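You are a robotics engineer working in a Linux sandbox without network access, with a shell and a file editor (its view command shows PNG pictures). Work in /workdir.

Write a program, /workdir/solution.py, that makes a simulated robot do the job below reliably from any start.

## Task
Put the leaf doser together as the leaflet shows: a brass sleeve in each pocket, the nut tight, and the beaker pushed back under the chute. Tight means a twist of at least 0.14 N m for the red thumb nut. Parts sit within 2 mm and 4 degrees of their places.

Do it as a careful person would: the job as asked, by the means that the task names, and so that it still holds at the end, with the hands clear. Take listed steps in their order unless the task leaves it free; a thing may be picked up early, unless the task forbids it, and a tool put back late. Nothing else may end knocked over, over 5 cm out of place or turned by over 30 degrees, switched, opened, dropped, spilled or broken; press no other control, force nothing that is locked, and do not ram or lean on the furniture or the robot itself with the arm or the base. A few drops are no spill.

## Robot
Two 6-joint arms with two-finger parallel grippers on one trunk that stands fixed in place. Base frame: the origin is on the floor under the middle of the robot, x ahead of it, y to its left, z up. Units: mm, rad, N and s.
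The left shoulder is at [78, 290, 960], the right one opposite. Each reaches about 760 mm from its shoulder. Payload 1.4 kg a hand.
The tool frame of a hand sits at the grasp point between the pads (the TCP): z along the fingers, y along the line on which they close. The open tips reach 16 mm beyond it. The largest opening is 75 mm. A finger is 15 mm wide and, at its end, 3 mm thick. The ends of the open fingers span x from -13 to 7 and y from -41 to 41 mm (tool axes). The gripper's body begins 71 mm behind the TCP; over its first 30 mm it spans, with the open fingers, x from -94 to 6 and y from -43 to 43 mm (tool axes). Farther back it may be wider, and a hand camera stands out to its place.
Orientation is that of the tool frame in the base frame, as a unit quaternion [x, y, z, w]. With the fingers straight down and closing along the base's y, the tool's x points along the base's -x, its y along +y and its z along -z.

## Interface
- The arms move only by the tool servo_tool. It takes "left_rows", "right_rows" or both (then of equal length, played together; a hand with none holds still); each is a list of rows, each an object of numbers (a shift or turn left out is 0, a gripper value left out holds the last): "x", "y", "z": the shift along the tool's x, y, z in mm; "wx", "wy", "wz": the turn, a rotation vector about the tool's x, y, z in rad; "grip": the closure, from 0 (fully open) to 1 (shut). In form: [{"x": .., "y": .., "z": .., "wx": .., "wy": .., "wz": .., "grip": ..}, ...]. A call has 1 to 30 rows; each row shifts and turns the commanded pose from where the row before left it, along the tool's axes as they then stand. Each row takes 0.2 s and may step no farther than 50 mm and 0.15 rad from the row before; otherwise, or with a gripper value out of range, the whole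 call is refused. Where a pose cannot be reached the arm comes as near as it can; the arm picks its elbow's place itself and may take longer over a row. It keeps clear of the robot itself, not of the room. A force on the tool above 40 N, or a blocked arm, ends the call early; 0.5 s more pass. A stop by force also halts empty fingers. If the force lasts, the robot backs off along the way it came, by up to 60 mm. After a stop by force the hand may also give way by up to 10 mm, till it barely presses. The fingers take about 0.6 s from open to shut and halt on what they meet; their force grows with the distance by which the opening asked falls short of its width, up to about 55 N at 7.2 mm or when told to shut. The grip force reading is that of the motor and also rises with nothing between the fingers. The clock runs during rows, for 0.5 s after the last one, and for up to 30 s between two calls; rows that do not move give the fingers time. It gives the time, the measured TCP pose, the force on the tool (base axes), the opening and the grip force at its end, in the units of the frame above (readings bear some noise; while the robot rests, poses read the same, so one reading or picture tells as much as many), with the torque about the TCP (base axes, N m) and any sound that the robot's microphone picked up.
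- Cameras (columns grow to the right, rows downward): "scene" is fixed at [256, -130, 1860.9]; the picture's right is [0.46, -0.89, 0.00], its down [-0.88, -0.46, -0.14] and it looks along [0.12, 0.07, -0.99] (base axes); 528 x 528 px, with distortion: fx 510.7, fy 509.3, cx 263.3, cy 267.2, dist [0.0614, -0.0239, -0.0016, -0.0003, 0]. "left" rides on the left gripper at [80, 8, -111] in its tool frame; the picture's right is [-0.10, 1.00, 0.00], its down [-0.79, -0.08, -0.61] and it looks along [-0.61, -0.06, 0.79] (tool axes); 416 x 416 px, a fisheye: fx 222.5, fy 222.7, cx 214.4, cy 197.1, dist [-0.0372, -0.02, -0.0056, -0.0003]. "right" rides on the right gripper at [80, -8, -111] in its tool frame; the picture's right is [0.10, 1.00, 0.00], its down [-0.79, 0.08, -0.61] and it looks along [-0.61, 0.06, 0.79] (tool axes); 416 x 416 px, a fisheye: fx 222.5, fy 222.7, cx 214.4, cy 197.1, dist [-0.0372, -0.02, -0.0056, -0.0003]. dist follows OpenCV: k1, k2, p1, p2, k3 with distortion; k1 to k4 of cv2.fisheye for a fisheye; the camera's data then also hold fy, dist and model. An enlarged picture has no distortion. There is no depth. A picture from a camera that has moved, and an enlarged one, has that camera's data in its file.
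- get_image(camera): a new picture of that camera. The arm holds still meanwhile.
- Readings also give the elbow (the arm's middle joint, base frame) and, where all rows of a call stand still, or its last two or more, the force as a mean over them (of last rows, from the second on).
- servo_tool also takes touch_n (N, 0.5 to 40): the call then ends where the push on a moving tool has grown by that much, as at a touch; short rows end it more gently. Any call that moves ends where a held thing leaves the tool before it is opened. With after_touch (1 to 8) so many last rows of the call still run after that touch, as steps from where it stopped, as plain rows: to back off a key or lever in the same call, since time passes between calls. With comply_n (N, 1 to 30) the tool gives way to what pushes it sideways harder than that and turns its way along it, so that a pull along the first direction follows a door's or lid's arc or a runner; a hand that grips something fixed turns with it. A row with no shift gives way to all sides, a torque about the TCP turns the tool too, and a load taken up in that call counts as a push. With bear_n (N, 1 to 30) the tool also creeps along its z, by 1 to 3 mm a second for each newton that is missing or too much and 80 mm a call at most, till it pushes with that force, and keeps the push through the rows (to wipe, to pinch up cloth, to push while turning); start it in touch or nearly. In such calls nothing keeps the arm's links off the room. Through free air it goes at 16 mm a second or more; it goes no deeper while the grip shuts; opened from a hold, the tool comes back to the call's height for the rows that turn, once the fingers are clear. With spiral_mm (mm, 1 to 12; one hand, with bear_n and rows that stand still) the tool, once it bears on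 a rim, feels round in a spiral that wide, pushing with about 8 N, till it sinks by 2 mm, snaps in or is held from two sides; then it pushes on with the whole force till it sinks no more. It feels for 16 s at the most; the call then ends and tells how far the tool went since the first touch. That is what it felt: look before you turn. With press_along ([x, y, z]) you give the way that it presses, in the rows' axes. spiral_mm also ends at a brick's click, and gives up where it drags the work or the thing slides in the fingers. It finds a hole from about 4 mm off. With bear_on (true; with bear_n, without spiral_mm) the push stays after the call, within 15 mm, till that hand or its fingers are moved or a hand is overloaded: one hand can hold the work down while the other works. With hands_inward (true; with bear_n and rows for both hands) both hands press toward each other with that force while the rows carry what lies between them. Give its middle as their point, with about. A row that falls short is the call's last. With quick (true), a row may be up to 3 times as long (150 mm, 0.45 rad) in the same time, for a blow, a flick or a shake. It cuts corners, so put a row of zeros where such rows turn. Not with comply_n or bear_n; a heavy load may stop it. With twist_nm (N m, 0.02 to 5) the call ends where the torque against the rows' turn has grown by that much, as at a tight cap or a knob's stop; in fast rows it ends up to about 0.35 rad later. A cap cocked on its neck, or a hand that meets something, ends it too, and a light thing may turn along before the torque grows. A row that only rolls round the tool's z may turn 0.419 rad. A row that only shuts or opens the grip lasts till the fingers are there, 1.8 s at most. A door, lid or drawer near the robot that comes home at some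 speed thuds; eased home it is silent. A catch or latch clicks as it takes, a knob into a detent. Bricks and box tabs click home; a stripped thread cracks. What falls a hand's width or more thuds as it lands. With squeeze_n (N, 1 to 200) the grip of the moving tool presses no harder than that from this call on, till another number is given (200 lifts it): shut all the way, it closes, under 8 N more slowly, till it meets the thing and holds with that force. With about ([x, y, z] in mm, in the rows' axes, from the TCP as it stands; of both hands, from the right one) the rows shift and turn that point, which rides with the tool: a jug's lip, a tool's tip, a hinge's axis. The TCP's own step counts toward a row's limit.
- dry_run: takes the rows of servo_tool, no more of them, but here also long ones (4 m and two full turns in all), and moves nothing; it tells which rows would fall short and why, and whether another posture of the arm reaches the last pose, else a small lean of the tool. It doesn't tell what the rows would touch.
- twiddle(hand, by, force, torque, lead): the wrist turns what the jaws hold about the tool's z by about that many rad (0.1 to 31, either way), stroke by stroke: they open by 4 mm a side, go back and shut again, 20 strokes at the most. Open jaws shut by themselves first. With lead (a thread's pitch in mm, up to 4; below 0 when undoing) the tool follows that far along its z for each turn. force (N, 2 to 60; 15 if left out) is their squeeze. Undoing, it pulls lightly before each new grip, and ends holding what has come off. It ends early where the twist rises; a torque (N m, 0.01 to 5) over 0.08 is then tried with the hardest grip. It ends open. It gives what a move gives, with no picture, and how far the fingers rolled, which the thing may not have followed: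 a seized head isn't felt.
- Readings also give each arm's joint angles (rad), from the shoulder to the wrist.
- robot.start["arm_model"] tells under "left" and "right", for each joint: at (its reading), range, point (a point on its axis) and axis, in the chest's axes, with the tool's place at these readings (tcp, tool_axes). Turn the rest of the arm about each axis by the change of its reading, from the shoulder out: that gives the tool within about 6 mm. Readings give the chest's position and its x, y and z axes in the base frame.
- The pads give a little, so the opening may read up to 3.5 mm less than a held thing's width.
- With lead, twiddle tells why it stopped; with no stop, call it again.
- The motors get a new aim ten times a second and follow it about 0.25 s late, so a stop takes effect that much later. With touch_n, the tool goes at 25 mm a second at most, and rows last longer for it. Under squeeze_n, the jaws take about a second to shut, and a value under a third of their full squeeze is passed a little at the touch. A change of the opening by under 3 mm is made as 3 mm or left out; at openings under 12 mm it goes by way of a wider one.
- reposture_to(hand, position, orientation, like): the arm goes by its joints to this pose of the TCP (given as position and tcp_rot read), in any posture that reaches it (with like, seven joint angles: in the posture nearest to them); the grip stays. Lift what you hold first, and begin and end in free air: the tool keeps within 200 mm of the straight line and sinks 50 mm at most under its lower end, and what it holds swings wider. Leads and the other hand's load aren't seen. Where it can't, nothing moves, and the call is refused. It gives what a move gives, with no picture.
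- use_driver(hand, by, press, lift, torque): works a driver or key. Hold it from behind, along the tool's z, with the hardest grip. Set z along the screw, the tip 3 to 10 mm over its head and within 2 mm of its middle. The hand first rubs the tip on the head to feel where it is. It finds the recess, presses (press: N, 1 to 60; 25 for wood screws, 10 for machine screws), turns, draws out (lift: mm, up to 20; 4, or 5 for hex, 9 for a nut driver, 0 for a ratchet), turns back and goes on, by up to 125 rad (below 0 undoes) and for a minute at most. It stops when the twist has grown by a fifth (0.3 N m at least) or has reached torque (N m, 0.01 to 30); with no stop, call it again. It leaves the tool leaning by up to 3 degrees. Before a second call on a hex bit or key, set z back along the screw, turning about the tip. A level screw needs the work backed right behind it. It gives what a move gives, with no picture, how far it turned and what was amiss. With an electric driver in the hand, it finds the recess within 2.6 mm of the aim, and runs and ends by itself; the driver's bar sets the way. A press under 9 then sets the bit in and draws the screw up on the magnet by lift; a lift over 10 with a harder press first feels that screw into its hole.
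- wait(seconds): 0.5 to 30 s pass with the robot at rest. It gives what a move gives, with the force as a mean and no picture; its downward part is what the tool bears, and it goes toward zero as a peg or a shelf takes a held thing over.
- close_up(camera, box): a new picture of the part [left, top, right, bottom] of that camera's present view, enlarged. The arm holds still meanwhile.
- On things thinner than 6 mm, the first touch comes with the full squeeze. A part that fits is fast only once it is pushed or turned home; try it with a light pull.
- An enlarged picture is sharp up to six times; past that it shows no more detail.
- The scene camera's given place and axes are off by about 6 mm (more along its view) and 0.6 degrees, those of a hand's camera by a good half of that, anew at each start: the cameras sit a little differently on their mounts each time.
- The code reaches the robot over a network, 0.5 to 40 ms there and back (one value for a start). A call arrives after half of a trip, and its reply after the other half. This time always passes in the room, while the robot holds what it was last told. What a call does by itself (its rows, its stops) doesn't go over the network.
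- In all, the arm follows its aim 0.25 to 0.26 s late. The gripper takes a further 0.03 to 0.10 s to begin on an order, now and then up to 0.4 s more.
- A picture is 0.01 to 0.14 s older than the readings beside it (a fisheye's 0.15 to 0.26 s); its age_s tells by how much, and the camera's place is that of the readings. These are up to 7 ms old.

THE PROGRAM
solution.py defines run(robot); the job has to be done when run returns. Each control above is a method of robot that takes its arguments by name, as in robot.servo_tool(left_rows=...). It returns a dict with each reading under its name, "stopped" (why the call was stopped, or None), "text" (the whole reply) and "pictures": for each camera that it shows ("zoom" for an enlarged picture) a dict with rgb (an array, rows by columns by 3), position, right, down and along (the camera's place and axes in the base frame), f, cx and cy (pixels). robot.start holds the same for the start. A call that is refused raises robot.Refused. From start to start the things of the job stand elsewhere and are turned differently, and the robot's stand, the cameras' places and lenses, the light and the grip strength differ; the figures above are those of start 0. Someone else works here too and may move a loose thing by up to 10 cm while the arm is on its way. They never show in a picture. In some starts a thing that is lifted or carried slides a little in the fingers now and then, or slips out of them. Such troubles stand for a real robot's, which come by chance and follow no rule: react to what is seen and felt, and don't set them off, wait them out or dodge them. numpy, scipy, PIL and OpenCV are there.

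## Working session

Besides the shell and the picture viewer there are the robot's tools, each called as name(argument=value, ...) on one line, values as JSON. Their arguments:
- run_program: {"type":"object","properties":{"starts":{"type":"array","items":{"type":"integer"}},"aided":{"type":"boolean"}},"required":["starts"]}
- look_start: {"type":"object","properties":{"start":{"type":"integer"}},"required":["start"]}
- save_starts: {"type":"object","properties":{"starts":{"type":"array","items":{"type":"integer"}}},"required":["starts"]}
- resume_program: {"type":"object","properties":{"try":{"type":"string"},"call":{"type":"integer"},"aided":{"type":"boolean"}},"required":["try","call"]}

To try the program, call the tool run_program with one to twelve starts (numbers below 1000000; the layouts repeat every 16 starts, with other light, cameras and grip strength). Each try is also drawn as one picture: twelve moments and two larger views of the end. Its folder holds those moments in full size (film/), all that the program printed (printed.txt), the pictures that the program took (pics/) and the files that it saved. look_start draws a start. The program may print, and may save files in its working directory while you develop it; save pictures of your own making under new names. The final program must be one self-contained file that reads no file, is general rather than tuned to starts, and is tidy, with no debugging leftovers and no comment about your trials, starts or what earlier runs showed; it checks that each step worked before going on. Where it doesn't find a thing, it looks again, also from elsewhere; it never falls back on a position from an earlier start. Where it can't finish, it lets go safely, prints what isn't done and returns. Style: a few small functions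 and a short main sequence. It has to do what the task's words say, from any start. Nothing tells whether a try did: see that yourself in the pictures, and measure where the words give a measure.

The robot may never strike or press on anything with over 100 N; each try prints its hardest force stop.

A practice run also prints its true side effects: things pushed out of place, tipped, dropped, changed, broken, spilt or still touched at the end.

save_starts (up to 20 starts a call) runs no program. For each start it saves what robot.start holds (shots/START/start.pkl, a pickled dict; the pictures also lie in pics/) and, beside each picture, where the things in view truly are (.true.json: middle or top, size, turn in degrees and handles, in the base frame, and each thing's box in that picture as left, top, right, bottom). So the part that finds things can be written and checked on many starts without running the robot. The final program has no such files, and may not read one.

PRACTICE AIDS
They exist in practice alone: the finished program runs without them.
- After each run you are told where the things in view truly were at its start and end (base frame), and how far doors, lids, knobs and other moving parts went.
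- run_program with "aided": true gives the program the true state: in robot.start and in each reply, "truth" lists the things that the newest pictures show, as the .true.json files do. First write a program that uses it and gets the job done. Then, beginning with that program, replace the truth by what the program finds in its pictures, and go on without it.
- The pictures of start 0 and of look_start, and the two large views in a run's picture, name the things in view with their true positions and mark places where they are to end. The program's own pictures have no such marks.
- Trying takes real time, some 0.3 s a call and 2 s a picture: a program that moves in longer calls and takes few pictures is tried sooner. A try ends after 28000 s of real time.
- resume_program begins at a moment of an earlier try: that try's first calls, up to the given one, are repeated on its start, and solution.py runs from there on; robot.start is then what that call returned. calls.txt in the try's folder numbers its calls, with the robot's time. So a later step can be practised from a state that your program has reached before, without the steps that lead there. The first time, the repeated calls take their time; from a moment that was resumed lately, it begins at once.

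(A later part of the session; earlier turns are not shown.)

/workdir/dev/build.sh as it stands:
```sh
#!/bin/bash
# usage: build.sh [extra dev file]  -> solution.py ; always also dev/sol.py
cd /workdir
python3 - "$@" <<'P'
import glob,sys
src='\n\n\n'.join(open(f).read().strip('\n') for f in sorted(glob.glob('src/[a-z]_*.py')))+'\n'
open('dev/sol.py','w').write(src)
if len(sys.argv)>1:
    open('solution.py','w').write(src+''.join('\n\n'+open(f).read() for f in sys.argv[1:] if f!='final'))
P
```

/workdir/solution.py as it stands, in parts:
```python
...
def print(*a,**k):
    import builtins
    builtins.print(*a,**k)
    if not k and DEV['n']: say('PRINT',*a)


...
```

run_program(starts=[184,189,218,162,160,179,181,188])

```text
start 184: the program ran to its end; ended at 270 s after 98 calls; force stops 0; side effects: none; picture: runs/047_start184/film.png
truly, at the start (base frame, mm): copper chute middle [352.0, 77.0, 759.0], turned -1.0 degrees; dosing wheel middle [529.0, 111.0, 761.0], turned 78.0 degrees; brass dosing sleeve middle [311.0, 136.0, 744.0], turned -92.0 degrees; brass dosing sleeve middle [464.0, 241.0, 755.0], turned -150.0 degrees; brass dosing sleeve middle [393.0, 359.0, 745.0], turned 158.0 degrees; brass dosing sleeve middle [428.0, 329.0, 745.0], turned -2.0 degrees; brass dosing sleeve middle [506.0, 336.0, 745.0], turned -46.0 degrees; wheel cover middle [540.0, -251.0, 754.0], turned 156.0 degrees; steel hopper middle [518.0, -415.0, 797.0], turned 166.0 degrees; hopper lid middle [341.0, -407.0, 754.0], turned 64.0 degrees; catch beaker middle [371.0, -260.0, 761.0], turned -90.0 degrees; red thumb nut middle [380.0, -194.0, 756.0], turned -128.0 degrees; doser stand middle [455.0, -60.0, 824.0], turned -90.0 degrees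; doser board middle [465.0, -60.0, 745.0], turned -90.0 degrees
truly, at the end (base frame, mm): copper chute middle [427.0, -60.0, 832.0], turned -51.0 degrees; dosing wheel middle [529.0, 111.0, 761.0], turned 78.0 degrees; brass dosing sleeve middle [311.0, 136.0, 744.0], turned -92.0 degrees; brass dosing sleeve middle [464.0, 241.0, 755.0], turned -150.0 degrees; brass dosing sleeve middle [393.0, 359.0, 745.0], turned 158.0 degrees; brass dosing sleeve middle [428.0, 329.0, 745.0], turned -2.0 degrees; brass dosing sleeve middle [506.0, 336.0, 745.0], turned -46.0 degrees; wheel cover middle [540.0, -251.0, 754.0], turned 155.0 degrees; steel hopper middle [518.0, -415.0, 797.0], turned 166.0 degrees; hopper lid middle [341.0, -407.0, 754.0], turned 64.0 degrees; catch beaker middle [428.0, -61.0, 775.0], turned -159.0 degrees; red thumb nut middle [380.0, -194.0, 756.0], turned -128.0 degrees
DONE

start 189: the program ran to its end; ended at 244 s after 99 calls; force stops 0; side effects: none; picture: runs/047_start189/film.png
truly, at the start (base frame, mm): copper chute middle [440.0, 125.0, 759.0], turned -90.0 degrees; dosing wheel middle [571.0, 169.0, 761.0], turned 72.0 degrees; brass dosing sleeve middle [443.0, 176.0, 755.0], turned 17.0 degrees; brass dosing sleeve middle [436.0, 401.0, 745.0], turned -6.0 degrees; brass dosing sleeve middle [421.0, 339.0, 755.0], turned -40.0 degrees; brass dosing sleeve middle [566.0, 372.0, 745.0], turned 24.0 degrees; brass dosing sleeve middle [507.0, 386.0, 745.0], turned -9.0 degrees; wheel cover middle [547.0, -182.0, 754.0], turned -98.0 degrees; steel hopper middle [597.0, -344.0, 797.0], turned 0.0 degrees; hopper lid middle [443.0, -310.0, 754.0], turned -90.0 degrees; catch beaker middle [421.0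, -210.0, 761.0], turned -90.0 degrees; red thumb nut middle [402.0, -149.0, 756.0], turned 37.0 degrees; doser stand middle [505.0, -10.0, 824.0], turned -90.0 degrees; doser board middle [515.0, -10.0, 745.0], turned -90.0 degrees
truly, at the end (base frame, mm): copper chute middle [477.0, -10.0, 832.0], turned -49.0 degrees; dosing wheel middle [571.0, 169.0, 761.0], turned 72.0 degrees; brass dosing sleeve middle [443.0, 176.0, 755.0], turned 17.0 degrees; brass dosing sleeve middle [436.0, 401.0, 745.0], turned -6.0 degrees; brass dosing sleeve middle [421.0, 339.0, 755.0], turned -40.0 degrees; brass dosing sleeve middle [566.0, 372.0, 745.0], turned 24.0 degrees; brass dosing sleeve middle [507.0, 386.0, 745.0], turned -9.0 degrees; wheel cover middle [547.0, -182.0, 754.0], turned -98.0 degrees; steel hopper middle [597.0, -344.0, 797.0], turned 0.0 degrees; hopper lid middle [443.0, -310.0, 754.0], turned -90.0 degrees; catch beaker middle [478.0, -10.0, 775.0], turned -77.0 degrees; red thumb nut middle [402.0, -149.0, 756.0], turned 37.0 degrees
DONE

start 218: the program ran to its end; ended at 251 s after 101 calls; force stops 0; side effects: none; picture: runs/047_start218/film.png
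truly, at the start (base frame, mm): copper chute middle [500.0, 113.0, 759.0], turned 172.0 degrees; dosing wheel middle [691.0, 175.0, 761.0], turned -51.0 degrees; brass dosing sleeve middle [511.0, 174.0, 755.0], turned 148.0 degrees; brass dosing sleeve middle [542.0, 224.0, 755.0], turned -7.0 degrees; brass dosing sleeve middle [618.0, 346.0, 745.0], turned 142.0 degrees; brass dosing sleeve middle [525.0, 356.0, 745.0], turned 64.0 degrees; brass dosing sleeve middle [549.0, 275.0, 755.0], turned -94.0 degrees; wheel cover middle [647.0, -232.0, 754.0], turned -98.0 degrees; steel hopper middle [665.0, -350.0, 797.0], turned -90.0 degrees; hopper lid middle [511.0, -403.0, 754.0], turned 68.0 degrees; catch beaker middle [521.0, -260.0, 761.0], turned -90.0 degrees; red thumb nut middle [764.0, -361.0, 745.0], turned -82.0 degrees; doser stand middle [605.0, -60.0, 824.0], turned -90.0 degrees
truly, at the end (base frame, mm): copper chute middle [577.0, -60.0, 832.0], turned 143.0 degrees; dosing wheel middle [691.0, 175.0, 761.0], turned -51.0 degrees; brass dosing sleeve middle [511.0, 174.0, 755.0], turned 148.0 degrees; brass dosing sleeve middle [542.0, 224.0, 755.0], turned -7.0 degrees; brass dosing sleeve middle [618.0, 346.0, 745.0], turned 142.0 degrees; brass dosing sleeve middle [525.0, 356.0, 745.0], turned 64.0 degrees; brass dosing sleeve middle [549.0, 275.0, 755.0], turned -94.0 degrees; wheel cover middle [647.0, -232.0, 754.0], turned -98.0 degrees; steel hopper middle [665.0, -350.0, 797.0], turned -90.0 degrees; hopper lid middle [511.0, -403.0, 754.0], turned 68.0 degrees; catch beaker middle [578.0, -60.0, 775.0], turned -79.0 degrees; red thumb nut middle [764.0, -361.0, 745.0], turned -82.0 degrees
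DONE

start 162: the program ran to its end; ended at 273 s after 101 calls; force stops 0; side effects: none; picture: runs/047_start162/film.png
truly, at the start (base frame, mm): copper chute middle [390.0, 225.0, 759.0], turned -90.0 degrees; dosing wheel middle [499.0, 262.0, 761.0], turned -73.0 degrees; brass dosing sleeve middle [377.0, 310.0, 755.0], turned 40.0 degrees; brass dosing sleeve middle [396.0, 396.0, 755.0], turned 35.0 degrees; brass dosing sleeve middle [603.0, 397.0, 745.0], turned 81.0 degrees; brass dosing sleeve middle [510.0, 474.0, 745.0], turned -165.0 degrees; brass dosing sleeve middle [434.0, 484.0, 744.0], turned 178.0 degrees; wheel cover middle [540.0, -109.0, 754.0], turned -114.0 degrees; steel hopper middle [533.0, -324.0, 762.0], turned 9.0 degrees; hopper lid middle [336.0, -261.0, 752.0], turned -132.0 degrees; catch beaker middle [334.0, -92.0, 758.0], turned 52.0 degrees; red thumb nut middle [408.0, -120.0, 756.0], turned -53.0 degrees; doser stand middle [455.0, 90.0, 824.0], turned -90.0 degrees; doser board middle [465.0, 90.0, 745.0], turned -90.0 degrees
truly, at the end (base frame, mm): copper chute middle [428.0, 90.0, 832.0], turned -59.0 degrees; dosing wheel middle [499.0, 262.0, 761.0], turned -73.0 degrees; brass dosing sleeve middle [377.0, 310.0, 755.0], turned 40.0 degrees; brass dosing sleeve middle [396.0, 396.0, 755.0], turned 35.0 degrees; brass dosing sleeve middle [603.0, 397.0, 745.0], turned 81.0 degrees; brass dosing sleeve middle [510.0, 474.0, 745.0], turned -165.0 degrees; brass dosing sleeve middle [434.0, 484.0, 744.0], turned 178.0 degrees; wheel cover middle [540.0, -109.0, 754.0], turned -114.0 degrees; steel hopper middle [533.0, -324.0, 762.0], turned 9.0 degrees; hopper lid middle [336.0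, -261.0, 752.0], turned -132.0 degrees; catch beaker middle [428.0, 90.0, 775.0], turned 172.0 degrees; red thumb nut middle [408.0, -120.0, 756.0], turned -53.0 degrees
DONE

start 160: the program ran to its end; ended at 240 s after 95 calls; force stops 0; side effects: none; picture: runs/047_start160/film.png
truly, at the start (base frame, mm): copper chute middle [358.0, 109.0, 759.0], turned 41.0 degrees; dosing wheel middle [484.0, 178.0, 761.0], turned -101.0 degrees; brass dosing sleeve middle [378.0, 206.0, 755.0], turned -168.0 degrees; brass dosing sleeve middle [419.0, 281.0, 755.0], turned 20.0 degrees; brass dosing sleeve middle [553.0, 381.0, 745.0], turned -97.0 degrees; brass dosing sleeve middle [455.0, 366.0, 745.0], turned -5.0 degrees; brass dosing sleeve middle [603.0, 239.0, 749.0], turned 157.0 degrees; wheel cover middle [497.0, -182.0, 754.0], turned -98.0 degrees; steel hopper middle [530.0, -333.0, 797.0], turned -66.0 degrees; hopper lid middle [400.0, -335.0, 754.0], turned -176.0 degrees; catch beaker middle [371.0, -210.0, 761.0], turned -90.0 degrees; red thumb nut middle [375.0, -135.0, 756.0], turned -90.0 degrees; doser stand middle [455.0, -10.0, 824.0], turned -90.0 degrees; doser board middle [465.0, -10.0, 745.0], turned -90.0 degrees
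truly, at the end (base frame, mm): copper chute middle [427.0, -10.0, 832.0], turned 91.0 degrees; dosing wheel middle [484.0, 178.0, 761.0], turned -101.0 degrees; brass dosing sleeve middle [378.0, 206.0, 755.0], turned -168.0 degrees; brass dosing sleeve middle [419.0, 281.0, 755.0], turned 20.0 degrees; brass dosing sleeve middle [553.0, 381.0, 745.0], turned -97.0 degrees; brass dosing sleeve middle [455.0, 366.0, 745.0], turned -5.0 degrees; brass dosing sleeve middle [603.0, 239.0, 749.0], turned 157.0 degrees; wheel cover middle [497.0, -182.0, 754.0], turned -98.0 degrees; steel hopper middle [530.0, -333.0, 797.0], turned -66.0 degrees; hopper lid middle [400.0, -335.0, 754.0], turned -176.0 degrees; catch beaker middle [428.0, -9.0, 775.0], turned -115.0 degrees; red thumb nut middle [375.0, -135.0, 756.0], turned -90.0 degrees
DONE

start 179: the program ran to its end; ended at 304 s after 125 calls; force stops 0; side effects: none; picture: runs/047_start179/film.png
truly, at the start (base frame, mm): copper chute middle [452.0, 105.0, 759.0], turned 38.0 degrees; dosing wheel middle [692.0, 158.0, 760.0], turned 177.0 degrees; brass dosing sleeve middle [480.0, 190.0, 755.0], turned -90.0 degrees; brass dosing sleeve middle [576.0, 241.0, 755.0], turned 114.0 degrees; brass dosing sleeve middle [476.0, 366.0, 745.0], turned 134.0 degrees; brass dosing sleeve middle [648.0, 366.0, 745.0], turned 178.0 degrees; brass dosing sleeve middle [578.0, 321.0, 755.0], turned 13.0 degrees; wheel cover middle [650.0, -201.0, 754.0], turned -130.0 degrees; steel hopper middle [595.0, -369.0, 797.0], turned 60.0 degrees; hopper lid middle [458.0, -332.0, 754.0], turned 26.0 degrees; catch beaker middle [471.0, -210.0, 761.0], turned -90.0 degrees; red thumb nut middle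 [512.0, -153.0, 756.0], turned 18.0 degrees
truly, at the end (base frame, mm): copper chute middle [527.0, -10.0, 832.0], turned 68.0 degrees; dosing wheel middle [692.0, 158.0, 760.0], turned 177.0 degrees; brass dosing sleeve middle [480.0, 190.0, 755.0], turned -90.0 degrees; brass dosing sleeve middle [576.0, 241.0, 755.0], turned 114.0 degrees; brass dosing sleeve middle [476.0, 366.0, 745.0], turned 134.0 degrees; brass dosing sleeve middle [648.0, 366.0, 745.0], turned 178.0 degrees; brass dosing sleeve middle [578.0, 321.0, 755.0], turned 13.0 degrees; wheel cover middle [651.0, -201.0, 754.0], turned -130.0 degrees; steel hopper middle [595.0, -369.0, 797.0], turned 60.0 degrees; hopper lid middle [458.0, -332.0, 754.0], turned 26.0 degrees; catch beaker middle [528.0, -10.0, 775.0], turned -121.0 degrees; red thumb nut middle [512.0, -153.0, 756.0], turned 18.0 degrees
DONE

start 181: the program ran to its end; ended at 252 s after 97 calls; force stops 0; side effects: none; picture: runs/047_start181/film.png
truly, at the start (base frame, mm): copper chute middle [490.0, 75.0, 759.0], turned -90.0 degrees; dosing wheel middle [600.0, 140.0, 761.0], turned -90.0 degrees; brass dosing sleeve middle [412.0, 76.0, 744.0], turned -93.0 degrees; brass dosing sleeve middle [461.0, 206.0, 755.0], turned 67.0 degrees; brass dosing sleeve middle [512.0, 248.0, 755.0], turned 111.0 degrees; brass dosing sleeve middle [571.0, 321.0, 745.0], turned 37.0 degrees; brass dosing sleeve middle [721.0, 269.0, 744.0], turned -84.0 degrees; wheel cover middle [597.0, -232.0, 754.0], turned -98.0 degrees; steel hopper middle [633.0, -399.0, 797.0], turned -5.0 degrees; hopper lid middle [478.0, -425.0, 753.0], turned 120.0 degrees; catch beaker middle [434.0, -287.0, 758.0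], turned 27.0 degrees; red thumb nut middle [475.0, -185.0, 756.0], turned -90.0 degrees
truly, at the end (base frame, mm): copper chute middle [527.0, -60.0, 832.0], turned -79.0 degrees; dosing wheel middle [600.0, 140.0, 761.0], turned -90.0 degrees; brass dosing sleeve middle [412.0, 76.0, 744.0], turned -93.0 degrees; brass dosing sleeve middle [461.0, 206.0, 755.0], turned 67.0 degrees; brass dosing sleeve middle [512.0, 248.0, 755.0], turned 111.0 degrees; brass dosing sleeve middle [571.0, 321.0, 745.0], turned 37.0 degrees; brass dosing sleeve middle [721.0, 269.0, 744.0], turned -84.0 degrees; wheel cover middle [597.0, -232.0, 754.0], turned -98.0 degrees; steel hopper middle [633.0, -399.0, 797.0], turned -5.0 degrees; hopper lid middle [478.0, -425.0, 753.0], turned 120.0 degrees; catch beaker middle [528.0, -60.0, 775.0], turned 99.0 degrees; red thumb nut middle [475.0, -185.0, 756.0], turned -90.0 degrees
DONE

start 188: the program ran to its end; ended at 275 s after 103 calls; force stops 0; side effects: none; picture: runs/047_start188/film.png
truly, at the start (base frame, mm): copper chute middle [352.0, 333.0, 744.0], turned 82.0 degrees; dosing wheel middle [550.0, 240.0, 761.0], turned -90.0 degrees; brass dosing sleeve middle [442.0, 230.0, 755.0], turned -76.0 degrees; brass dosing sleeve middle [481.0, 445.0, 745.0], turned -171.0 degrees; brass dosing sleeve middle [614.0, 429.0, 745.0], turned -44.0 degrees; brass dosing sleeve middle [538.0, 353.0, 755.0], turned 116.0 degrees; brass dosing sleeve middle [615.0, 344.0, 755.0], turned 119.0 degrees; wheel cover middle [547.0, -132.0, 754.0], turned -98.0 degrees; steel hopper middle [601.0, -374.0, 762.0], turned -103.0 degrees; hopper lid middle [390.0, -289.0, 754.0], turned 36.0 degrees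; catch beaker middle [405.0, -150.0, 761.0], turned -122.0 degrees; red thumb nut middle [423.0, -70.0, 756.0], turned -15.0 degrees; doser stand middle [505.0, 40.0, 824.0], turned -90.0 degrees; doser board middle [515.0, 40.0, 745.0], turned -90.0 degrees
truly, at the end (base frame, mm): copper chute middle [478.0, 40.0, 832.0], turned 65.0 degrees; dosing wheel middle [550.0, 240.0, 761.0], turned -90.0 degrees; brass dosing sleeve middle [442.0, 230.0, 755.0], turned -76.0 degrees; brass dosing sleeve middle [481.0, 445.0, 745.0], turned -171.0 degrees; brass dosing sleeve middle [614.0, 429.0, 745.0], turned -44.0 degrees; brass dosing sleeve middle [538.0, 353.0, 755.0], turned 116.0 degrees; brass dosing sleeve middle [615.0, 344.0, 755.0], turned 119.0 degrees; wheel cover middle [547.0, -132.0, 754.0], turned -98.0 degrees; steel hopper middle [603.0, -375.0, 762.0], turned -113.0 degrees; hopper lid middle [390.0, -289.0, 753.0], turned 36.0 degrees; catch beaker middle [478.0, 40.0, 775.0], turned -143.0 degrees; red thumb nut middle [423.0, -70.0, 756.0], turned -15.0 degrees
DONE
```

```bash
cd /workdir; for r in runs/047_*; do echo $r $(grep INJECT $r/log.txt); sed -n '/===== push/,$p' $r/log.txt | grep "OFFSET\|END\|PRINT\|STOP" | tr '\n' ';'; echo; done; sed -n '/===== push/,$p' runs/047_start179/log.txt | tail -62 | cut -c1-120 | grep -v stand
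```

```text
runs/047_start160 0 INJECT 3.5
 79 END beaker True; 85 END beaker True; 94 OFFSET [-0.27, 0.67]; 95 PRINT DONE;
runs/047_start162 0 INJECT 3.5
 81 END beaker True; 90 END beaker True; 99 OFFSET [-0.26, -0.09];101 PRINT DONE;
runs/047_start179 0 INJECT -7
 78 END beaker True; 84 END beaker True; 93 OFFSET [-2.07, -2.03]; 99 END beaker True;108 OFFSET [-1.8, -1.62];114 END beaker True;123 OFFSET [0.01, 0.15];125 PRINT DONE;
runs/047_start181 0 INJECT -3.5
 80 END beaker True; 86 END beaker True; 95 OFFSET [-0.19, -0.07]; 97 PRINT DONE;
runs/047_start184 0 INJECT -7
 78 END beaker True; 87 END beaker True; 96 OFFSET [-0.32, -0.79]; 98 PRINT DONE;
runs/047_start188 0 INJECT 5
 83 END beaker True; 92 END beaker True;101 OFFSET [-0.11, -0.55];103 PRINT DONE;
runs/047_start189 0 INJECT 7
 83 END beaker True; 89 END beaker True; 98 OFFSET [0.09, -0.12]; 99 PRINT DONE;
runs/047_start218 0 INJECT -3.5
 84 END beaker True; 90 END beaker True; 99 OFFSET [0.4, 0.45];101 PRINT DONE;
 60 plan beaker right pitch 55 gap 65.0 stage 0 [] 1s
 62   fit r beaker 0.62 [ 1.9 -1.9  0.6  0.2 -1.   0. ] sd [6.6 5.7 4.8 0.7 1.1 6.9] -> [0.2 0.1 0.1 0.2 0.2 6.9]
 62   fit near beaker [ 481. -199.  761.] tilt 0 az -133
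 63   app [-3.4  1.6 -4.1] q [ 3.1  8.7  7.4 -8.2  2.7  4.2] F [-0.1, 0.2, 1.0]
 64   app [ 1.  -0.8  0.2] q [-2.9  0.3 -5.3  7.   2.7 -2.8] F [1.3, -0.7, 1.1]
 67   fit r held beaker 0.61 [-0.  -0.2 -0.3 -0.6 -0.3 -0. ] sd [3.7 1.2 2.5 1.7 4.6 1.7] -> [0.3 0.1 0.2 0.3 0.8 1.7]
 67 taken 41.8 [-0.8 -0.2  0.3 -0.4  0.4  0.5]
 69   app [-0.9  0.7 -2.4] q [ 2.4  6.1 -5.2  7.3 -1.4  4.2] F [-0.7, 0.1, 1.8]
 71   fit r held beaker 0.61 [ 0.2 -0.2  0.  -0.1 -0.3  0. ] sd [3.7 1.3 2.5 1.7 4.6 1.7] -> [0.3 0.1 0.3 0.3 0.9 1.7]
 71 HIGH [-0.7 -1.9 19.3]
 72   app [-1.2 -1.  -1.8] q [-0.   1.3  3.4  0.7  0.3 -1.8] F [0.1, 0.2, 1.4]
 73   fit r held beaker 0.61 [ 0.2  0.1  0.2  0.1 -0.7 -0. ] sd [3.7 1.3 2.5 1.7 4.6 1.7] -> [0.3 0.1 0.3 0.3 1.  1.7]
 73 LOOK [-1.6 -1.3 12.9]
 74   app [ 0.7 -0.1  1.3] q [-0.4 -1.8  4.  -9.9 -1.9  0.8] F [-0.2, 0.3, 1.5]
 75   fit r held beaker 0.61 [-0.5  0.1 -0.3  0.2  0.8  0. ] sd [3.7 1.2 2.5 1.7 4.6 1.7] -> [0.3 0.1 0.2 0.3 0.8 1.7]
 75 LOOK [1.  0.9 0.7]
 78   fit r beaker 0.64 [ 0.9 -0.6 -0.7  0.1  1.1  0. ] sd [2.1 2.1 5.  1.7 1.7 1.7] -> [0.5 0.2 0.2 0.5 0.4 1.7]
 78 END beaker True
 80   fit r beaker 0.67 [-0.1 -1.6 -0.  -0.1  0.   0. ] sd [2.1 2.1 0.4 0.2 0.2 0.6] -> [0.7 0.3 0.2 0.2 0.2 0.6]
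 81   app [-1.4  0.4 -1.6] q [ 2.4  2.9  1.6 -1.   0.3  6.3] F [-0.6, -0.9, 0.9]
 84   fit r beaker 0.68 [-3.2 -1.8 -1.  -0.1 -0.   0. ] sd [2.2 2.1 5.  1.7 1.7 1.7] -> [0.8 0.2 0.4 0.5 1.3 1.7]
 84 END beaker True
 87   fit r beaker 0.49 [-2.5 -1.9 -0.6 -0.1  0.1  0. ] sd [3.  3.  0.4 0.2 0.2 0.9] -> [0.2 0.5 0.3 0.1 0.2 0.9]
 90   fit r beaker 0.58 [-1.6 -2.1 -0.2  0.  -0.1 -0. ] sd [3.  3.  0.4 0.2 0.2 0.9] -> [0.4 0.1 0.2 0.1 0.1 0.9]
 93   fit r beaker 0.48 [-1.8 -1.7 -0.6  0.1  0.   0. ] sd [3.  3.  0.4 0.2 0.2 0.9] -> [0.3 0.3 0.3 0.2 0.2 0.9]
 93 OFFSET [-2.07, -2.03]
 95   fit r beaker 0.63 [-0.5  0.2 -1.  -0.  -0.   0. ] sd [2.1 2.1 0.4 0.2 0.2 0.6] -> [0.8 0.2 0.2 0.2 0.2 0.6]
 96   app [-0.8 -0.7 -2.6] q [ 0.2  4.8 -0.4  2.2 -0.6  0.5] F [-1.6, -1.6, 1.7]
 99   fit r beaker 0.60 [-2.9 -2.2 -1.  -0.3 -0.1  0. ] sd [2.2 2.1 5.  1.7 1.7 1.7] -> [0.8 0.2 0.4 0.5 1.2 1.7]
 99 END beaker True
102   fit r beaker 0.55 [-1.8 -1.5 -0.5  0.   0.1 -0. ] sd [3.  3.  0.4 0.2 0.2 0.9] -> [0.4 0.3 0.3 0.1 0.2 0.9]
105   fit r beaker 0.58 [-1.4 -1.9 -0.4  0.1 -0.1 -0. ] sd [3.  3.  0.4 0.2 0.2 0.9] -> [0.4 0.1 0.2 0.2 0.2 0.9]
108   fit r beaker 0.51 [-1.9 -1.2 -0.6  0.1  0.   0. ] sd [3.  3.  0.4 0.2 0.2 0.9] -> [0.2 0.3 0.3 0.1 0.2 0.9]
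108 OFFSET [-1.8, -1.62]
110   fit r beaker 0.64 [-1.1 -0.1 -0.9 -0.1 -0.   0. ] sd [2.1 2.  0.4 0.2 0.2 0.6] -> [0.8 0.2 0.2 0.2 0.2 0.6]
111   app [0.9 1.6 0.9] q [ 0.7  1.7 -3.4 -4.5  2.1 -1.8] F [-1.9, -0.4, 1.9]
114   fit r beaker 0.68 [-1.6 -0.7 -1.  -0.5 -0.1  0. ] sd [2.2 2.1 5.  1.7 1.7 1.7] -> [0.8 0.2 0.4 0.5 1.2 1.7]
114 END beaker True
117   fit r beaker 0.55 [-0.   0.3 -0.4  0.1 -0.1  0. ] sd [3.  3.  0.4 0.2 0.2 0.9] -> [0.3 0.2 0.2 0.1 0.1 0.9]
120   fit r beaker 0.51 [-0.2  0.1 -0.3  0.  -0.1  0. ] sd [3.  3.  0.5 0.2 0.2 0.9] -> [0.2 0.4 0.3 0.2 0.2 0.9]
123   fit r beaker 0.59 [ 0.7  0.4 -0.5 -0.1  0.1  0. ] sd [3.  3.  0.4 0.2 0.2 0.9] -> [0.4 0.2 0.2 0.2 0.2 0.9]
123 OFFSET [0.01, 0.15]
125 PRINT DONE
```

```bash
cd /workdir; dev/build.sh final; cp solution.py dev/final_048.py; rm -rf dev/src_048; cp -r src dev/src_048; python3 - <<'E'
import ast,re,builtins
s=open('/workdir/solution.py').read(); t=ast.parse(s)
names=set()
for n in ast.walk(t):
    if isinstance(n,(ast.FunctionDef,ast.ClassDef)): names.add(n.name)
    if isinstance(n,ast.Name) and isinstance(n.ctx,ast.Store): names.add(n.id)
    if isinstance(n,ast.alias): names.add(n.asname or n.name)
    if isinstance(n,ast.arg): names.add(n.arg)
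print('used once:',[n for n in names if len(re.findall(r'\b%s\b'%n,s))<2])
print('undefined:',{n.id for n in ast.walk(t) if isinstance(n,ast.Name) and n.id not in names and not hasattr(builtins,n.id)})
print(max(map(len,s.splitlines())), len(s.splitlines()), re.findall(r'open\(|INJECT|pickle|truth',s))
exec(s,{})
E
grep -n "^\s*#" solution.py | grep -v -- "-----"
```

```text
used once: []
undefined: {'trouble', 'reason'}
124 1772 []
276:# Measures of the doser, from the point where its spindle's axis meets the board.
582:# Hue (degrees), saturation and value of each part, once the board is balanced to BOARD_COLOUR.
594:# The two (r, z) corners on which a part lies when it has fallen over.
825:# How far the joints trail their aims when they turn down and up, and how much more for each N m of weight.
827:# The readings' errors: offset, give under weight and scale of each joint, then the shifts of shoulder and tool.
1081:# Beyond this pitch the hand camera hangs too low to see the seat.
1084:# Where a part is held: x and y of the spot, the height of the fingers' lowest point, the width, the pitches (degrees).
1097:# A fallen part may also be pinched by its two ends, this far from its axis.
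1099:# How far above its seat a part is clear of the doser, where the close fit begins, and where it is let go.
1376:# What each part goes onto, and where it then sits on that.
```

run_program(starts=[190,191,192,193,194,195,196,197,199,200,201,234])

```text
start 190: the program ran to its end; ended at 1285 s after 488 calls; force stops 0; side effects: none; picture: runs/048_start190/film.png
truly, at the start (base frame, mm): copper chute middle [299.0, 140.0, 744.0], turned 91.0 degrees; dosing wheel middle [558.0, 172.0, 761.0], turned 59.0 degrees; brass dosing sleeve middle [426.0, 126.0, 755.0], turned -81.0 degrees; brass dosing sleeve middle [568.0, 317.0, 745.0], turned 31.0 degrees; brass dosing sleeve middle [492.0, 336.0, 745.0], turned 4.0 degrees; brass dosing sleeve middle [393.0, 295.0, 755.0], turned 44.0 degrees; brass dosing sleeve middle [370.0, 213.0, 755.0], turned 73.0 degrees; wheel cover middle [497.0, -232.0, 754.0], turned -98.0 degrees; steel hopper middle [474.0, -360.0, 797.0], turned 5.0 degrees; hopper lid middle [364.0, -394.0, 754.0], turned -114.0 degrees; catch beaker middle [371.0, -260.0, 761.0], turned -90.0 degrees; red thumb nut middle [375.0, -185.0, 756.0], turned -90.0 degrees; doser stand middle [455.0, -60.0, 824.0], turned -90.0 degrees; doser board middle [465.0, -60.0, 745.0], turned -90.0 degrees
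truly, at the end (base frame, mm): copper chute middle [427.0, -60.0, 832.0], turned -145.0 degrees; dosing wheel middle [468.0, -60.0, 873.0], turned 54.0 degrees; brass dosing sleeve middle [436.0, -83.0, 867.0], turned -85.0 degrees; brass dosing sleeve middle [508.0, -59.0, 867.0], turned -64.0 degrees; brass dosing sleeve middle [480.0, -21.0, 867.0], turned 46.0 degrees; brass dosing sleeve middle [436.0, -36.0, 867.0], turned 87.0 degrees; wheel cover middle [480.0, -59.0, 896.0], turned -90.0 degrees; steel hopper middle [508.0, -59.0, 952.0], turned 64.0 degrees; hopper lid middle [509.0, -58.0, 1017.0], turned -14.0 degrees; catch beaker middle [429.0, -60.0, 775.0], turned -153.0 degrees; red thumb nut middle [467.0, -60.0, 911.0], turned -139.0 degrees
the doser is put together

start 191: the program ran to its end; ended at 1340 s after 517 calls; force stops 0; side effects: none; picture: runs/048_start191/film.png
truly, at the start (base frame, mm): copper chute middle [440.0, 75.0, 759.0], turned -90.0 degrees; dosing wheel middle [550.0, 140.0, 761.0], turned -90.0 degrees; brass dosing sleeve middle [430.0, 140.0, 755.0], turned -90.0 degrees; brass dosing sleeve middle [430.0, 202.0, 755.0], turned -90.0 degrees; brass dosing sleeve middle [454.0, 361.0, 745.0], turned -19.0 degrees; brass dosing sleeve middle [572.0, 272.0, 755.0], turned 88.0 degrees; brass dosing sleeve middle [657.0, 207.0, 745.0], turned -122.0 degrees; wheel cover middle [547.0, -232.0, 754.0], turned -98.0 degrees; steel hopper middle [629.0, -360.0, 797.0], turned 178.0 degrees; hopper lid middle [430.0, -387.0, 754.0], turned -45.0 degrees; catch beaker middle [416.0, -245.0, 761.0], turned -139.0 degrees; red thumb nut middle [425.0, -185.0, 756.0], turned -90.0 degrees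; doser stand middle [505.0, -60.0, 824.0], turned -90.0 degrees; doser board middle [515.0, -60.0, 745.0], turned -90.0 degrees
truly, at the end (base frame, mm): copper chute middle [478.0, -59.0, 832.0], turned -110.0 degrees; dosing wheel middle [518.0, -60.0, 873.0], turned -89.0 degrees; brass dosing sleeve middle [530.0, -22.0, 867.0], turned -89.0 degrees; brass dosing sleeve middle [486.0, -37.0, 867.0], turned -96.0 degrees; brass dosing sleeve middle [486.0, -84.0, 867.0], turned -44.0 degrees; brass dosing sleeve middle [559.0, -58.0, 867.0], turned -82.0 degrees; wheel cover middle [530.0, -59.0, 896.0], turned -90.0 degrees; steel hopper middle [559.0, -59.0, 952.0], turned -141.0 degrees; hopper lid middle [559.0, -59.0, 1017.0], turned -35.0 degrees; catch beaker middle [479.0, -60.0, 775.0], turned 173.0 degrees; red thumb nut middle [518.0, -60.0, 911.0], turned -140.0 degrees
the cover is not where it was
the doser is put together

start 192: the program ran to its end; ended at 1219 s after 484 calls; force stops 0; side effects: none; picture: runs/048_start192/film.png
truly, at the start (base frame, mm): copper chute middle [358.0, 109.0, 759.0], turned 41.0 degrees; dosing wheel middle [484.0, 178.0, 761.0], turned -101.0 degrees; brass dosing sleeve middle [378.0, 206.0, 755.0], turned -168.0 degrees; brass dosing sleeve middle [419.0, 281.0, 755.0], turned 20.0 degrees; brass dosing sleeve middle [553.0, 381.0, 745.0], turned -97.0 degrees; brass dosing sleeve middle [455.0, 366.0, 745.0], turned -5.0 degrees; brass dosing sleeve middle [603.0, 239.0, 749.0], turned 157.0 degrees; wheel cover middle [497.0, -182.0, 754.0], turned -98.0 degrees; steel hopper middle [530.0, -333.0, 797.0], turned -66.0 degrees; hopper lid middle [400.0, -335.0,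 754.0], turned -176.0 degrees; catch beaker middle [371.0, -210.0, 761.0], turned -90.0 degrees; red thumb nut middle [375.0, -135.0, 756.0], turned -90.0 degrees; doser stand middle [455.0, -10.0, 824.0], turned -90.0 degrees; doser board middle [465.0, -10.0, 745.0], turned -90.0 degrees
truly, at the end (base frame, mm): copper chute middle [428.0, -10.0, 832.0], turned 131.0 degrees; dosing wheel middle [468.0, -10.0, 873.0], turned -90.0 degrees; brass dosing sleeve middle [436.0, 14.0, 867.0], turned -147.0 degrees; brass dosing sleeve middle [481.0, 29.0, 867.0], turned 1.0 degrees; brass dosing sleeve middle [481.0, -48.0, 867.0], turned 170.0 degrees; brass dosing sleeve middle [435.0, -33.0, 867.0], turned -119.0 degrees; brass dosing sleeve middle [508.0, -9.0, 867.0], turned 155.0 degrees; wheel cover middle [480.0, -10.0, 896.0], turned -91.0 degrees; steel hopper middle [506.0, -10.0, 952.0], turned -33.0 degrees; hopper lid middle [507.0, -10.0, 1017.0], turned -96.0 degrees; catch beaker middle [428.0, -10.0, 775.0], turned -133.0 degrees; red thumb nut middle [468.0, -10.0, 911.0], turned -129.0 degrees
the doser is put together

start 193: the program ran to its end; ended at 1263 s after 486 calls; force stops 0; side effects: none; picture: runs/048_start193/film.png
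truly, at the start (base frame, mm): copper chute middle [390.0, 175.0, 759.0], turned -90.0 degrees; dosing wheel middle [526.0, 259.0, 761.0], turned 164.0 degrees; brass dosing sleeve middle [311.0, 253.0, 744.0], turned -95.0 degrees; brass dosing sleeve middle [442.0, 446.0, 745.0], turned 89.0 degrees; brass dosing sleeve middle [569.0, 419.0, 745.0], turned -108.0 degrees; brass dosing sleeve middle [445.0, 382.0, 755.0], turned -27.0 degrees; brass dosing sleeve middle [504.0, 433.0, 745.0], turned 152.0 degrees; wheel cover middle [497.0, -132.0, 754.0], turned -98.0 degrees; steel hopper middle [478.0, -370.0, 765.0], turned 109.0 degrees; hopper lid middle [382.0, -326.0, 753.0], turned 100.0 degrees; catch beaker middle [330.0, -176.0, 757.0], turned 128.0 degrees; red thumb nut middle [375.0, -85.0, 756.0], turned -90.0 degrees; doser stand middle [455.0, 40.0, 824.0], turned -90.0 degrees; doser board middle [465.0, 40.0, 745.0], turned -90.0 degrees
truly, at the end (base frame, mm): copper chute middle [427.0, 40.0, 832.0], turned -61.0 degrees; dosing wheel middle [468.0, 40.0, 873.0], turned 125.0 degrees; brass dosing sleeve middle [480.0, 2.0, 867.0], turned -118.0 degrees; brass dosing sleeve middle [436.0, 65.0, 867.0], turned 62.0 degrees; brass dosing sleeve middle [508.0, 39.0, 867.0], turned -141.0 degrees; brass dosing sleeve middle [481.0, 77.0, 867.0], turned -107.0 degrees; brass dosing sleeve middle [434.0, 17.0, 867.0], turned 81.0 degrees; wheel cover middle [479.0, 40.0, 896.0], turned -91.0 degrees; steel hopper middle [507.0, 40.0, 952.0], turned -173.0 degrees; hopper lid middle [507.0, 40.0, 1017.0], turned -171.0 degrees; catch beaker middle [428.0, 39.0, 775.0], turned 56.0 degrees; red thumb nut middle [467.0, 40.0, 911.0], turned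 -82.0 degrees
stopped in row 7 (left hand): the held thing left the tool; the commanded pose is now the measured one
the doser is put together

start 194: the program ran to its end; ended at 1301 s after 491 calls; force stops 0; side effects: none; picture: runs/048_start194/film.png
truly, at the start (base frame, mm): copper chute middle [390.0, 225.0, 759.0], turned -90.0 degrees; dosing wheel middle [499.0, 262.0, 761.0], turned -73.0 degrees; brass dosing sleeve middle [377.0, 310.0, 755.0], turned 40.0 degrees; brass dosing sleeve middle [396.0, 396.0, 755.0], turned 35.0 degrees; brass dosing sleeve middle [603.0, 397.0, 745.0], turned 81.0 degrees; brass dosing sleeve middle [510.0, 474.0, 745.0], turned -165.0 degrees; brass dosing sleeve middle [434.0, 484.0, 744.0], turned 178.0 degrees; wheel cover middle [540.0, -109.0, 754.0], turned -114.0 degrees; steel hopper middle [533.0, -324.0, 762.0], turned 9.0 degrees; hopper lid middle [336.0, -261.0, 752.0], turned -132.0 degrees; catch beaker middle [334.0, -92.0, 758.0], turned 52.0 degrees; red thumb nut middle [408.0, -120.0, 756.0], turned -53.0 degrees; doser stand middle [455.0, 90.0, 824.0], turned -90.0 degrees; doser board middle [465.0, 90.0, 745.0], turned -90.0 degrees
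truly, at the end (base frame, mm): copper chute middle [427.0, 90.0, 832.0], turned -59.0 degrees; dosing wheel middle [468.0, 90.0, 873.0], turned -90.0 degrees; brass dosing sleeve middle [436.0, 113.0, 867.0], turned -45.0 degrees; brass dosing sleeve middle [480.0, 128.0, 867.0], turned -62.0 degrees; brass dosing sleeve middle [507.0, 90.0, 867.0], turned 62.0 degrees; brass dosing sleeve middle [480.0, 52.0, 867.0], turned 123.0 degrees; wheel cover middle [479.0, 90.0, 896.0], turned -91.0 degrees; steel hopper middle [507.0, 90.0, 952.0], turned 100.0 degrees; hopper lid middle [508.0, 90.0, 1017.0], turned -113.0 degrees; catch beaker middle [428.0, 89.0, 775.0], turned 159.0 degrees; red thumb nut middle [467.0, 90.0, 911.0], turned -33.0 degrees
the doser is put together

start 195: the program ran to its end; ended at 1376 s after 543 calls; force stops 0; side effects: none; picture: runs/048_start195/film.png
truly, at the start (base frame, mm): copper chute middle [452.0, 105.0, 759.0], turned 38.0 degrees; dosing wheel middle [692.0, 158.0, 760.0], turned 177.0 degrees; brass dosing sleeve middle [480.0, 190.0, 755.0], turned -90.0 degrees; brass dosing sleeve middle [576.0, 241.0, 755.0], turned 114.0 degrees; brass dosing sleeve middle [476.0, 366.0, 745.0], turned 134.0 degrees; brass dosing sleeve middle [648.0, 366.0, 745.0], turned 178.0 degrees; brass dosing sleeve middle [578.0, 321.0, 755.0], turned 13.0 degrees; wheel cover middle [650.0, -201.0, 754.0], turned -130.0 degrees; steel hopper middle [595.0, -369.0, 797.0], turned 60.0 degrees; hopper lid middle [458.0, -332.0, 754.0], turned 26.0 degrees; catch beaker middle [471.0, -210.0, 761.0], turned -90.0 degrees; red thumb nut middle [512.0, -153.0, 756.0], turned 18.0 degrees
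truly, at the end (base frame, mm): copper chute middle [529.0, -10.0, 832.0], turned 59.0 degrees; dosing wheel middle [568.0, -9.0, 873.0], turned 127.0 degrees; brass dosing sleeve middle [579.0, 29.0, 867.0], turned -108.0 degrees; brass dosing sleeve middle [536.0, 13.0, 867.0], turned 30.0 degrees; brass dosing sleeve middle [581.0, -47.0, 867.0], turned 139.0 degrees; brass dosing sleeve middle [608.0, -8.0, 867.0], turned 26.0 degrees; wheel cover middle [580.0, -9.0, 896.0], turned -91.0 degrees; steel hopper middle [607.0, -9.0, 952.0], turned 109.0 degrees; hopper lid middle [608.0, -9.0, 1017.0], turned 97.0 degrees; catch beaker middle [529.0, -10.0, 775.0], turned -106.0 degrees; red thumb nut middle [568.0, -10.0, 911.0], turned -8.0 degrees
stopped in row 7 (right hand): the held thing left the tool; the commanded pose is now the measured one
the doser is put together

start 196: the program ran to its end; ended at 1300 s after 504 calls; force stops 0; side effects: none; picture: runs/048_start196/film.png
truly, at the start (base frame, mm): copper chute middle [410.0, 254.0, 759.0], turned -33.0 degrees; dosing wheel middle [550.0, 240.0, 761.0], turned -90.0 degrees; brass dosing sleeve middle [356.0, 310.0, 744.0], turned -81.0 degrees; brass dosing sleeve middle [555.0, 426.0, 745.0], turned -146.0 degrees; brass dosing sleeve middle [628.0, 333.0, 755.0], turned -137.0 degrees; brass dosing sleeve middle [668.0, 410.0, 744.0], turned 118.0 degrees; brass dosing sleeve middle [426.0, 385.0, 755.0], turned 114.0 degrees; wheel cover middle [547.0, -132.0, 754.0], turned -98.0 degrees; steel hopper middle [574.0, -291.0, 797.0], turned -149.0 degrees; hopper lid middle [399.0, -328.0, 753.0], turned -28.0 degrees; catch beaker middle [404.0, -190.0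, 761.0], turned -118.0 degrees; red thumb nut middle [416.0, -102.0, 756.0], turned 97.0 degrees; doser stand middle [505.0, 40.0, 824.0], turned -90.0 degrees; doser board middle [515.0, 40.0, 745.0], turned -90.0 degrees
truly, at the end (base frame, mm): copper chute middle [478.0, 40.0, 832.0], turned -24.0 degrees; dosing wheel middle [517.0, 40.0, 873.0], turned -90.0 degrees; brass dosing sleeve middle [529.0, 2.0, 867.0], turned -155.0 degrees; brass dosing sleeve middle [485.0, 16.0, 867.0], turned 150.0 degrees; brass dosing sleeve middle [529.0, 78.0, 867.0], turned -175.0 degrees; brass dosing sleeve middle [557.0, 41.0, 867.0], turned -63.0 degrees; brass dosing sleeve middle [485.0, 63.0, 867.0], turned 48.0 degrees; wheel cover middle [529.0, 40.0, 896.0], turned -91.0 degrees; steel hopper middle [557.0, 40.0, 952.0], turned -121.0 degrees; hopper lid middle [557.0, 40.0, 1017.0], turned 83.0 degrees; catch beaker middle [478.0, 40.0, 775.0], turned -169.0 degrees; red thumb nut middle [517.0, 40.0, 911.0], turned 127.0 degrees
the doser is put together

start 197: the program ran to its end; ended at 1357 s after 518 calls; force stops 0; side effects: none; picture: runs/048_start197/film.png
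truly, at the start (base frame, mm): copper chute middle [490.0, 75.0, 759.0], turned -90.0 degrees; dosing wheel middle [600.0, 140.0, 761.0], turned -90.0 degrees; brass dosing sleeve middle [412.0, 76.0, 744.0], turned -93.0 degrees; brass dosing sleeve middle [461.0, 206.0, 755.0], turned 67.0 degrees; brass dosing sleeve middle [512.0, 248.0, 755.0], turned 111.0 degrees; brass dosing sleeve middle [571.0, 321.0, 745.0], turned 37.0 degrees; brass dosing sleeve middle [721.0, 269.0, 744.0], turned -84.0 degrees; wheel cover middle [597.0, -232.0, 754.0], turned -98.0 degrees; steel hopper middle [633.0, -399.0, 797.0], turned -5.0 degrees; hopper lid middle [478.0, -425.0, 753.0], turned 120.0 degrees; catch beaker middle [434.0, -287.0, 758.0], turned 27.0 degrees; red thumb nut middle [475.0, -185.0, 756.0], turned -90.0 degrees
truly, at the end (base frame, mm): copper chute middle [528.0, -60.0, 832.0], turned -91.0 degrees; dosing wheel middle [568.0, -60.0, 873.0], turned -162.0 degrees; brass dosing sleeve middle [580.0, -99.0, 867.0], turned 93.0 degrees; brass dosing sleeve middle [536.0, -37.0, 867.0], turned 57.0 degrees; brass dosing sleeve middle [536.0, -84.0, 867.0], turned 13.0 degrees; brass dosing sleeve middle [608.0, -61.0, 867.0], turned 168.0 degrees; wheel cover middle [580.0, -60.0, 896.0], turned -91.0 degrees; steel hopper middle [606.0, -59.0, 952.0], turned 34.0 degrees; hopper lid middle [606.0, -59.0, 1017.0], turned 168.0 degrees; catch beaker middle [529.0, -60.0, 775.0], turned 87.0 degrees; red thumb nut middle [568.0, -60.0, 911.0], turned -75.0 degrees
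the doser is put together

start 199: the program ran to its end; ended at 1395 s after 525 calls; force stops 0; side effects: none; picture: runs/048_start199/film.png
truly, at the start (base frame, mm): copper chute middle [350.0, 50.0, 744.0], turned 82.0 degrees; dosing wheel middle [550.0, 140.0, 761.0], turned -90.0 degrees; brass dosing sleeve middle [355.0, 161.0, 745.0], turned 86.0 degrees; brass dosing sleeve middle [431.0, 339.0, 745.0], turned -62.0 degrees; brass dosing sleeve middle [445.0, 221.0, 755.0], turned -135.0 degrees; brass dosing sleeve middle [522.0, 277.0, 755.0], turned -38.0 degrees; brass dosing sleeve middle [629.0, 241.0, 755.0], turned 156.0 degrees; wheel cover middle [595.0, -227.0, 754.0], turned 176.0 degrees; steel hopper middle [616.0, -377.0, 797.0], turned -61.0 degrees; hopper lid middle [410.0, -380.0, 754.0], turned -111.0 degrees; catch beaker middle [407.0, -276.0, 761.0], turned -31.0 degrees; red thumb nut middle [351.0, -154.0, 745.0], turned 86.0 degrees; doser stand middle [505.0, -60.0, 824.0], turned -90.0 degrees; doser board middle [515.0, -60.0, 745.0], turned -90.0 degrees
truly, at the end (base frame, mm): copper chute middle [477.0, -60.0, 832.0], turned -7.0 degrees; dosing wheel middle [518.0, -59.0, 873.0], turned -90.0 degrees; brass dosing sleeve middle [558.0, -59.0, 867.0], turned -76.0 degrees; brass dosing sleeve middle [530.0, -22.0, 867.0], turned -81.0 degrees; brass dosing sleeve middle [485.0, -36.0, 867.0], turned -152.0 degrees; brass dosing sleeve middle [531.0, -98.0, 867.0], turned 143.0 degrees; wheel cover middle [530.0, -59.0, 896.0], turned -90.0 degrees; steel hopper middle [558.0, -59.0, 952.0], turned -21.0 degrees; hopper lid middle [558.0, -59.0, 1017.0], turned -111.0 degrees; catch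 beaker middle [478.0, -60.0, 775.0], turned -69.0 degrees; red thumb nut middle [517.0, -60.0, 911.0], turned -107.0 degrees
the doser is put together

start 200: the program ran to its end; ended at 1290 s after 492 calls; force stops 0; side effects: none; picture: runs/048_start200/film.png
truly, at the start (base frame, mm): copper chute middle [352.0, 77.0, 759.0], turned -1.0 degrees; dosing wheel middle [529.0, 111.0, 761.0], turned 78.0 degrees; brass dosing sleeve middle [311.0, 136.0, 744.0], turned -92.0 degrees; brass dosing sleeve middle [464.0, 241.0, 755.0], turned -150.0 degrees; brass dosing sleeve middle [393.0, 359.0, 745.0], turned 158.0 degrees; brass dosing sleeve middle [428.0, 329.0, 745.0], turned -2.0 degrees; brass dosing sleeve middle [506.0, 336.0, 745.0], turned -46.0 degrees; wheel cover middle [540.0, -251.0, 754.0], turned 156.0 degrees; steel hopper middle [518.0, -415.0, 797.0], turned 166.0 degrees; hopper lid middle [341.0, -407.0, 754.0], turned 64.0 degrees; catch beaker middle [371.0, -260.0, 761.0], turned -90.0 degrees; red thumb nut middle [380.0, -194.0, 756.0], turned -128.0 degrees; doser stand middle [455.0, -60.0, 824.0], turned -90.0 degrees; doser board middle [465.0, -60.0, 745.0], turned -90.0 degrees
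truly, at the end (base frame, mm): copper chute middle [427.0, -60.0, 832.0], turned -50.0 degrees; dosing wheel middle [468.0, -60.0, 873.0], turned 54.0 degrees; brass dosing sleeve middle [480.0, -98.0, 867.0], turned -147.0 degrees; brass dosing sleeve middle [481.0, -22.0, 867.0], turned -178.0 degrees; brass dosing sleeve middle [435.0, -35.0, 867.0], turned 142.0 degrees; brass dosing sleeve middle [507.0, -60.0, 867.0], turned -92.0 degrees; brass dosing sleeve middle [435.0, -83.0, 867.0], turned -119.0 degrees; wheel cover middle [480.0, -59.0, 896.0], turned -91.0 degrees; steel hopper middle [508.0, -59.0, 952.0], turned -130.0 degrees; hopper lid middle [508.0, -59.0, 1017.0], turned 52.0 degrees; catch beaker middle [428.0, -59.0, 775.0], turned -142.0 degrees; red thumb nut middle [467.0, -60.0, 911.0], turned -146.0 degrees
the nut is not where it was
the doser is put together

start 201: the program ran to its end; ended at 1301 s after 496 calls; force stops 0; side effects: none; picture: runs/048_start201/film.png
truly, at the start (base frame, mm): copper chute middle [356.0, 135.0, 744.0], turned -89.0 degrees; dosing wheel middle [616.0, 136.0, 761.0], turned 132.0 degrees; brass dosing sleeve middle [457.0, 146.0, 755.0], turned 141.0 degrees; brass dosing sleeve middle [577.0, 261.0, 755.0], turned -89.0 degrees; brass dosing sleeve middle [416.0, 296.0, 755.0], turned 164.0 degrees; brass dosing sleeve middle [542.0, 340.0, 744.0], turned 4.0 degrees; brass dosing sleeve middle [486.0, 322.0, 745.0], turned 63.0 degrees; wheel cover middle [547.0, -232.0, 754.0], turned -98.0 degrees; steel hopper middle [550.0, -383.0, 797.0], turned 14.0 degrees; hopper lid middle [441.0, -403.0, 754.0], turned -169.0 degrees; catch beaker middle [421.0, -260.0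, 761.0], turned -90.0 degrees; red thumb nut middle [425.0, -185.0, 756.0], turned -90.0 degrees; doser stand middle [505.0, -60.0, 824.0], turned -90.0 degrees; doser board middle [515.0, -60.0, 745.0], turned -90.0 degrees
truly, at the end (base frame, mm): copper chute middle [477.0, -60.0, 832.0], turned 98.0 degrees; dosing wheel middle [518.0, -60.0, 873.0], turned 125.0 degrees; brass dosing sleeve middle [532.0, -23.0, 867.0], turned 136.0 degrees; brass dosing sleeve middle [530.0, -99.0, 867.0], turned -110.0 degrees; brass dosing sleeve middle [486.0, -36.0, 867.0], turned 156.0 degrees; brass dosing sleeve middle [485.0, -83.0, 867.0], turned 14.0 degrees; wheel cover middle [530.0, -60.0, 896.0], turned -91.0 degrees; steel hopper middle [558.0, -59.0, 952.0], turned 52.0 degrees; hopper lid middle [559.0, -59.0, 1017.0], turned -159.0 degrees; catch beaker middle [479.0, -60.0, 775.0], turned -103.0 degrees; red thumb nut middle [518.0, -60.0, 911.0], turned -49.0 degrees
the doser is put together

start 234: the program ran to its end; ended at 1669 s after 613 calls; force stops 0; side effects: none; picture: runs/048_start234/film.png
truly, at the start (base frame, mm): copper chute middle [500.0, 113.0, 759.0], turned 172.0 degrees; dosing wheel middle [691.0, 175.0, 761.0], turned -51.0 degrees; brass dosing sleeve middle [511.0, 174.0, 755.0], turned 148.0 degrees; brass dosing sleeve middle [542.0, 224.0, 755.0], turned -7.0 degrees; brass dosing sleeve middle [618.0, 346.0, 745.0], turned 142.0 degrees; brass dosing sleeve middle [525.0, 356.0, 745.0], turned 64.0 degrees; brass dosing sleeve middle [549.0, 275.0, 755.0], turned -94.0 degrees; wheel cover middle [647.0, -232.0, 754.0], turned -98.0 degrees; steel hopper middle [665.0, -350.0, 797.0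], turned -90.0 degrees; hopper lid middle [511.0, -403.0, 754.0], turned 68.0 degrees; catch beaker middle [521.0, -260.0, 761.0], turned -90.0 degrees; red thumb nut middle [764.0, -361.0, 745.0], turned -82.0 degrees
truly, at the end (base frame, mm): copper chute middle [578.0, -60.0, 832.0], turned 142.0 degrees; dosing wheel middle [618.0, -59.0, 873.0], turned -91.0 degrees; brass dosing sleeve middle [587.0, -35.0, 867.0], turned 130.0 degrees; brass dosing sleeve middle [629.0, -97.0, 867.0], turned -171.0 degrees; brass dosing sleeve middle [586.0, -82.0, 867.0], turned 18.0 degrees; wheel cover middle [630.0, -60.0, 896.0], turned -90.0 degrees; steel hopper middle [657.0, -60.0, 952.0], turned -92.0 degrees; hopper lid middle [657.0, -59.0, 1017.0], turned 69.0 degrees; catch beaker middle [579.0, -60.0, 775.0], turned -74.0 degrees; red thumb nut middle [618.0, -60.0, 911.0], turned -126.0 degrees
the sleeve is not where it was
no way to grip the nut
the doser is put together
```

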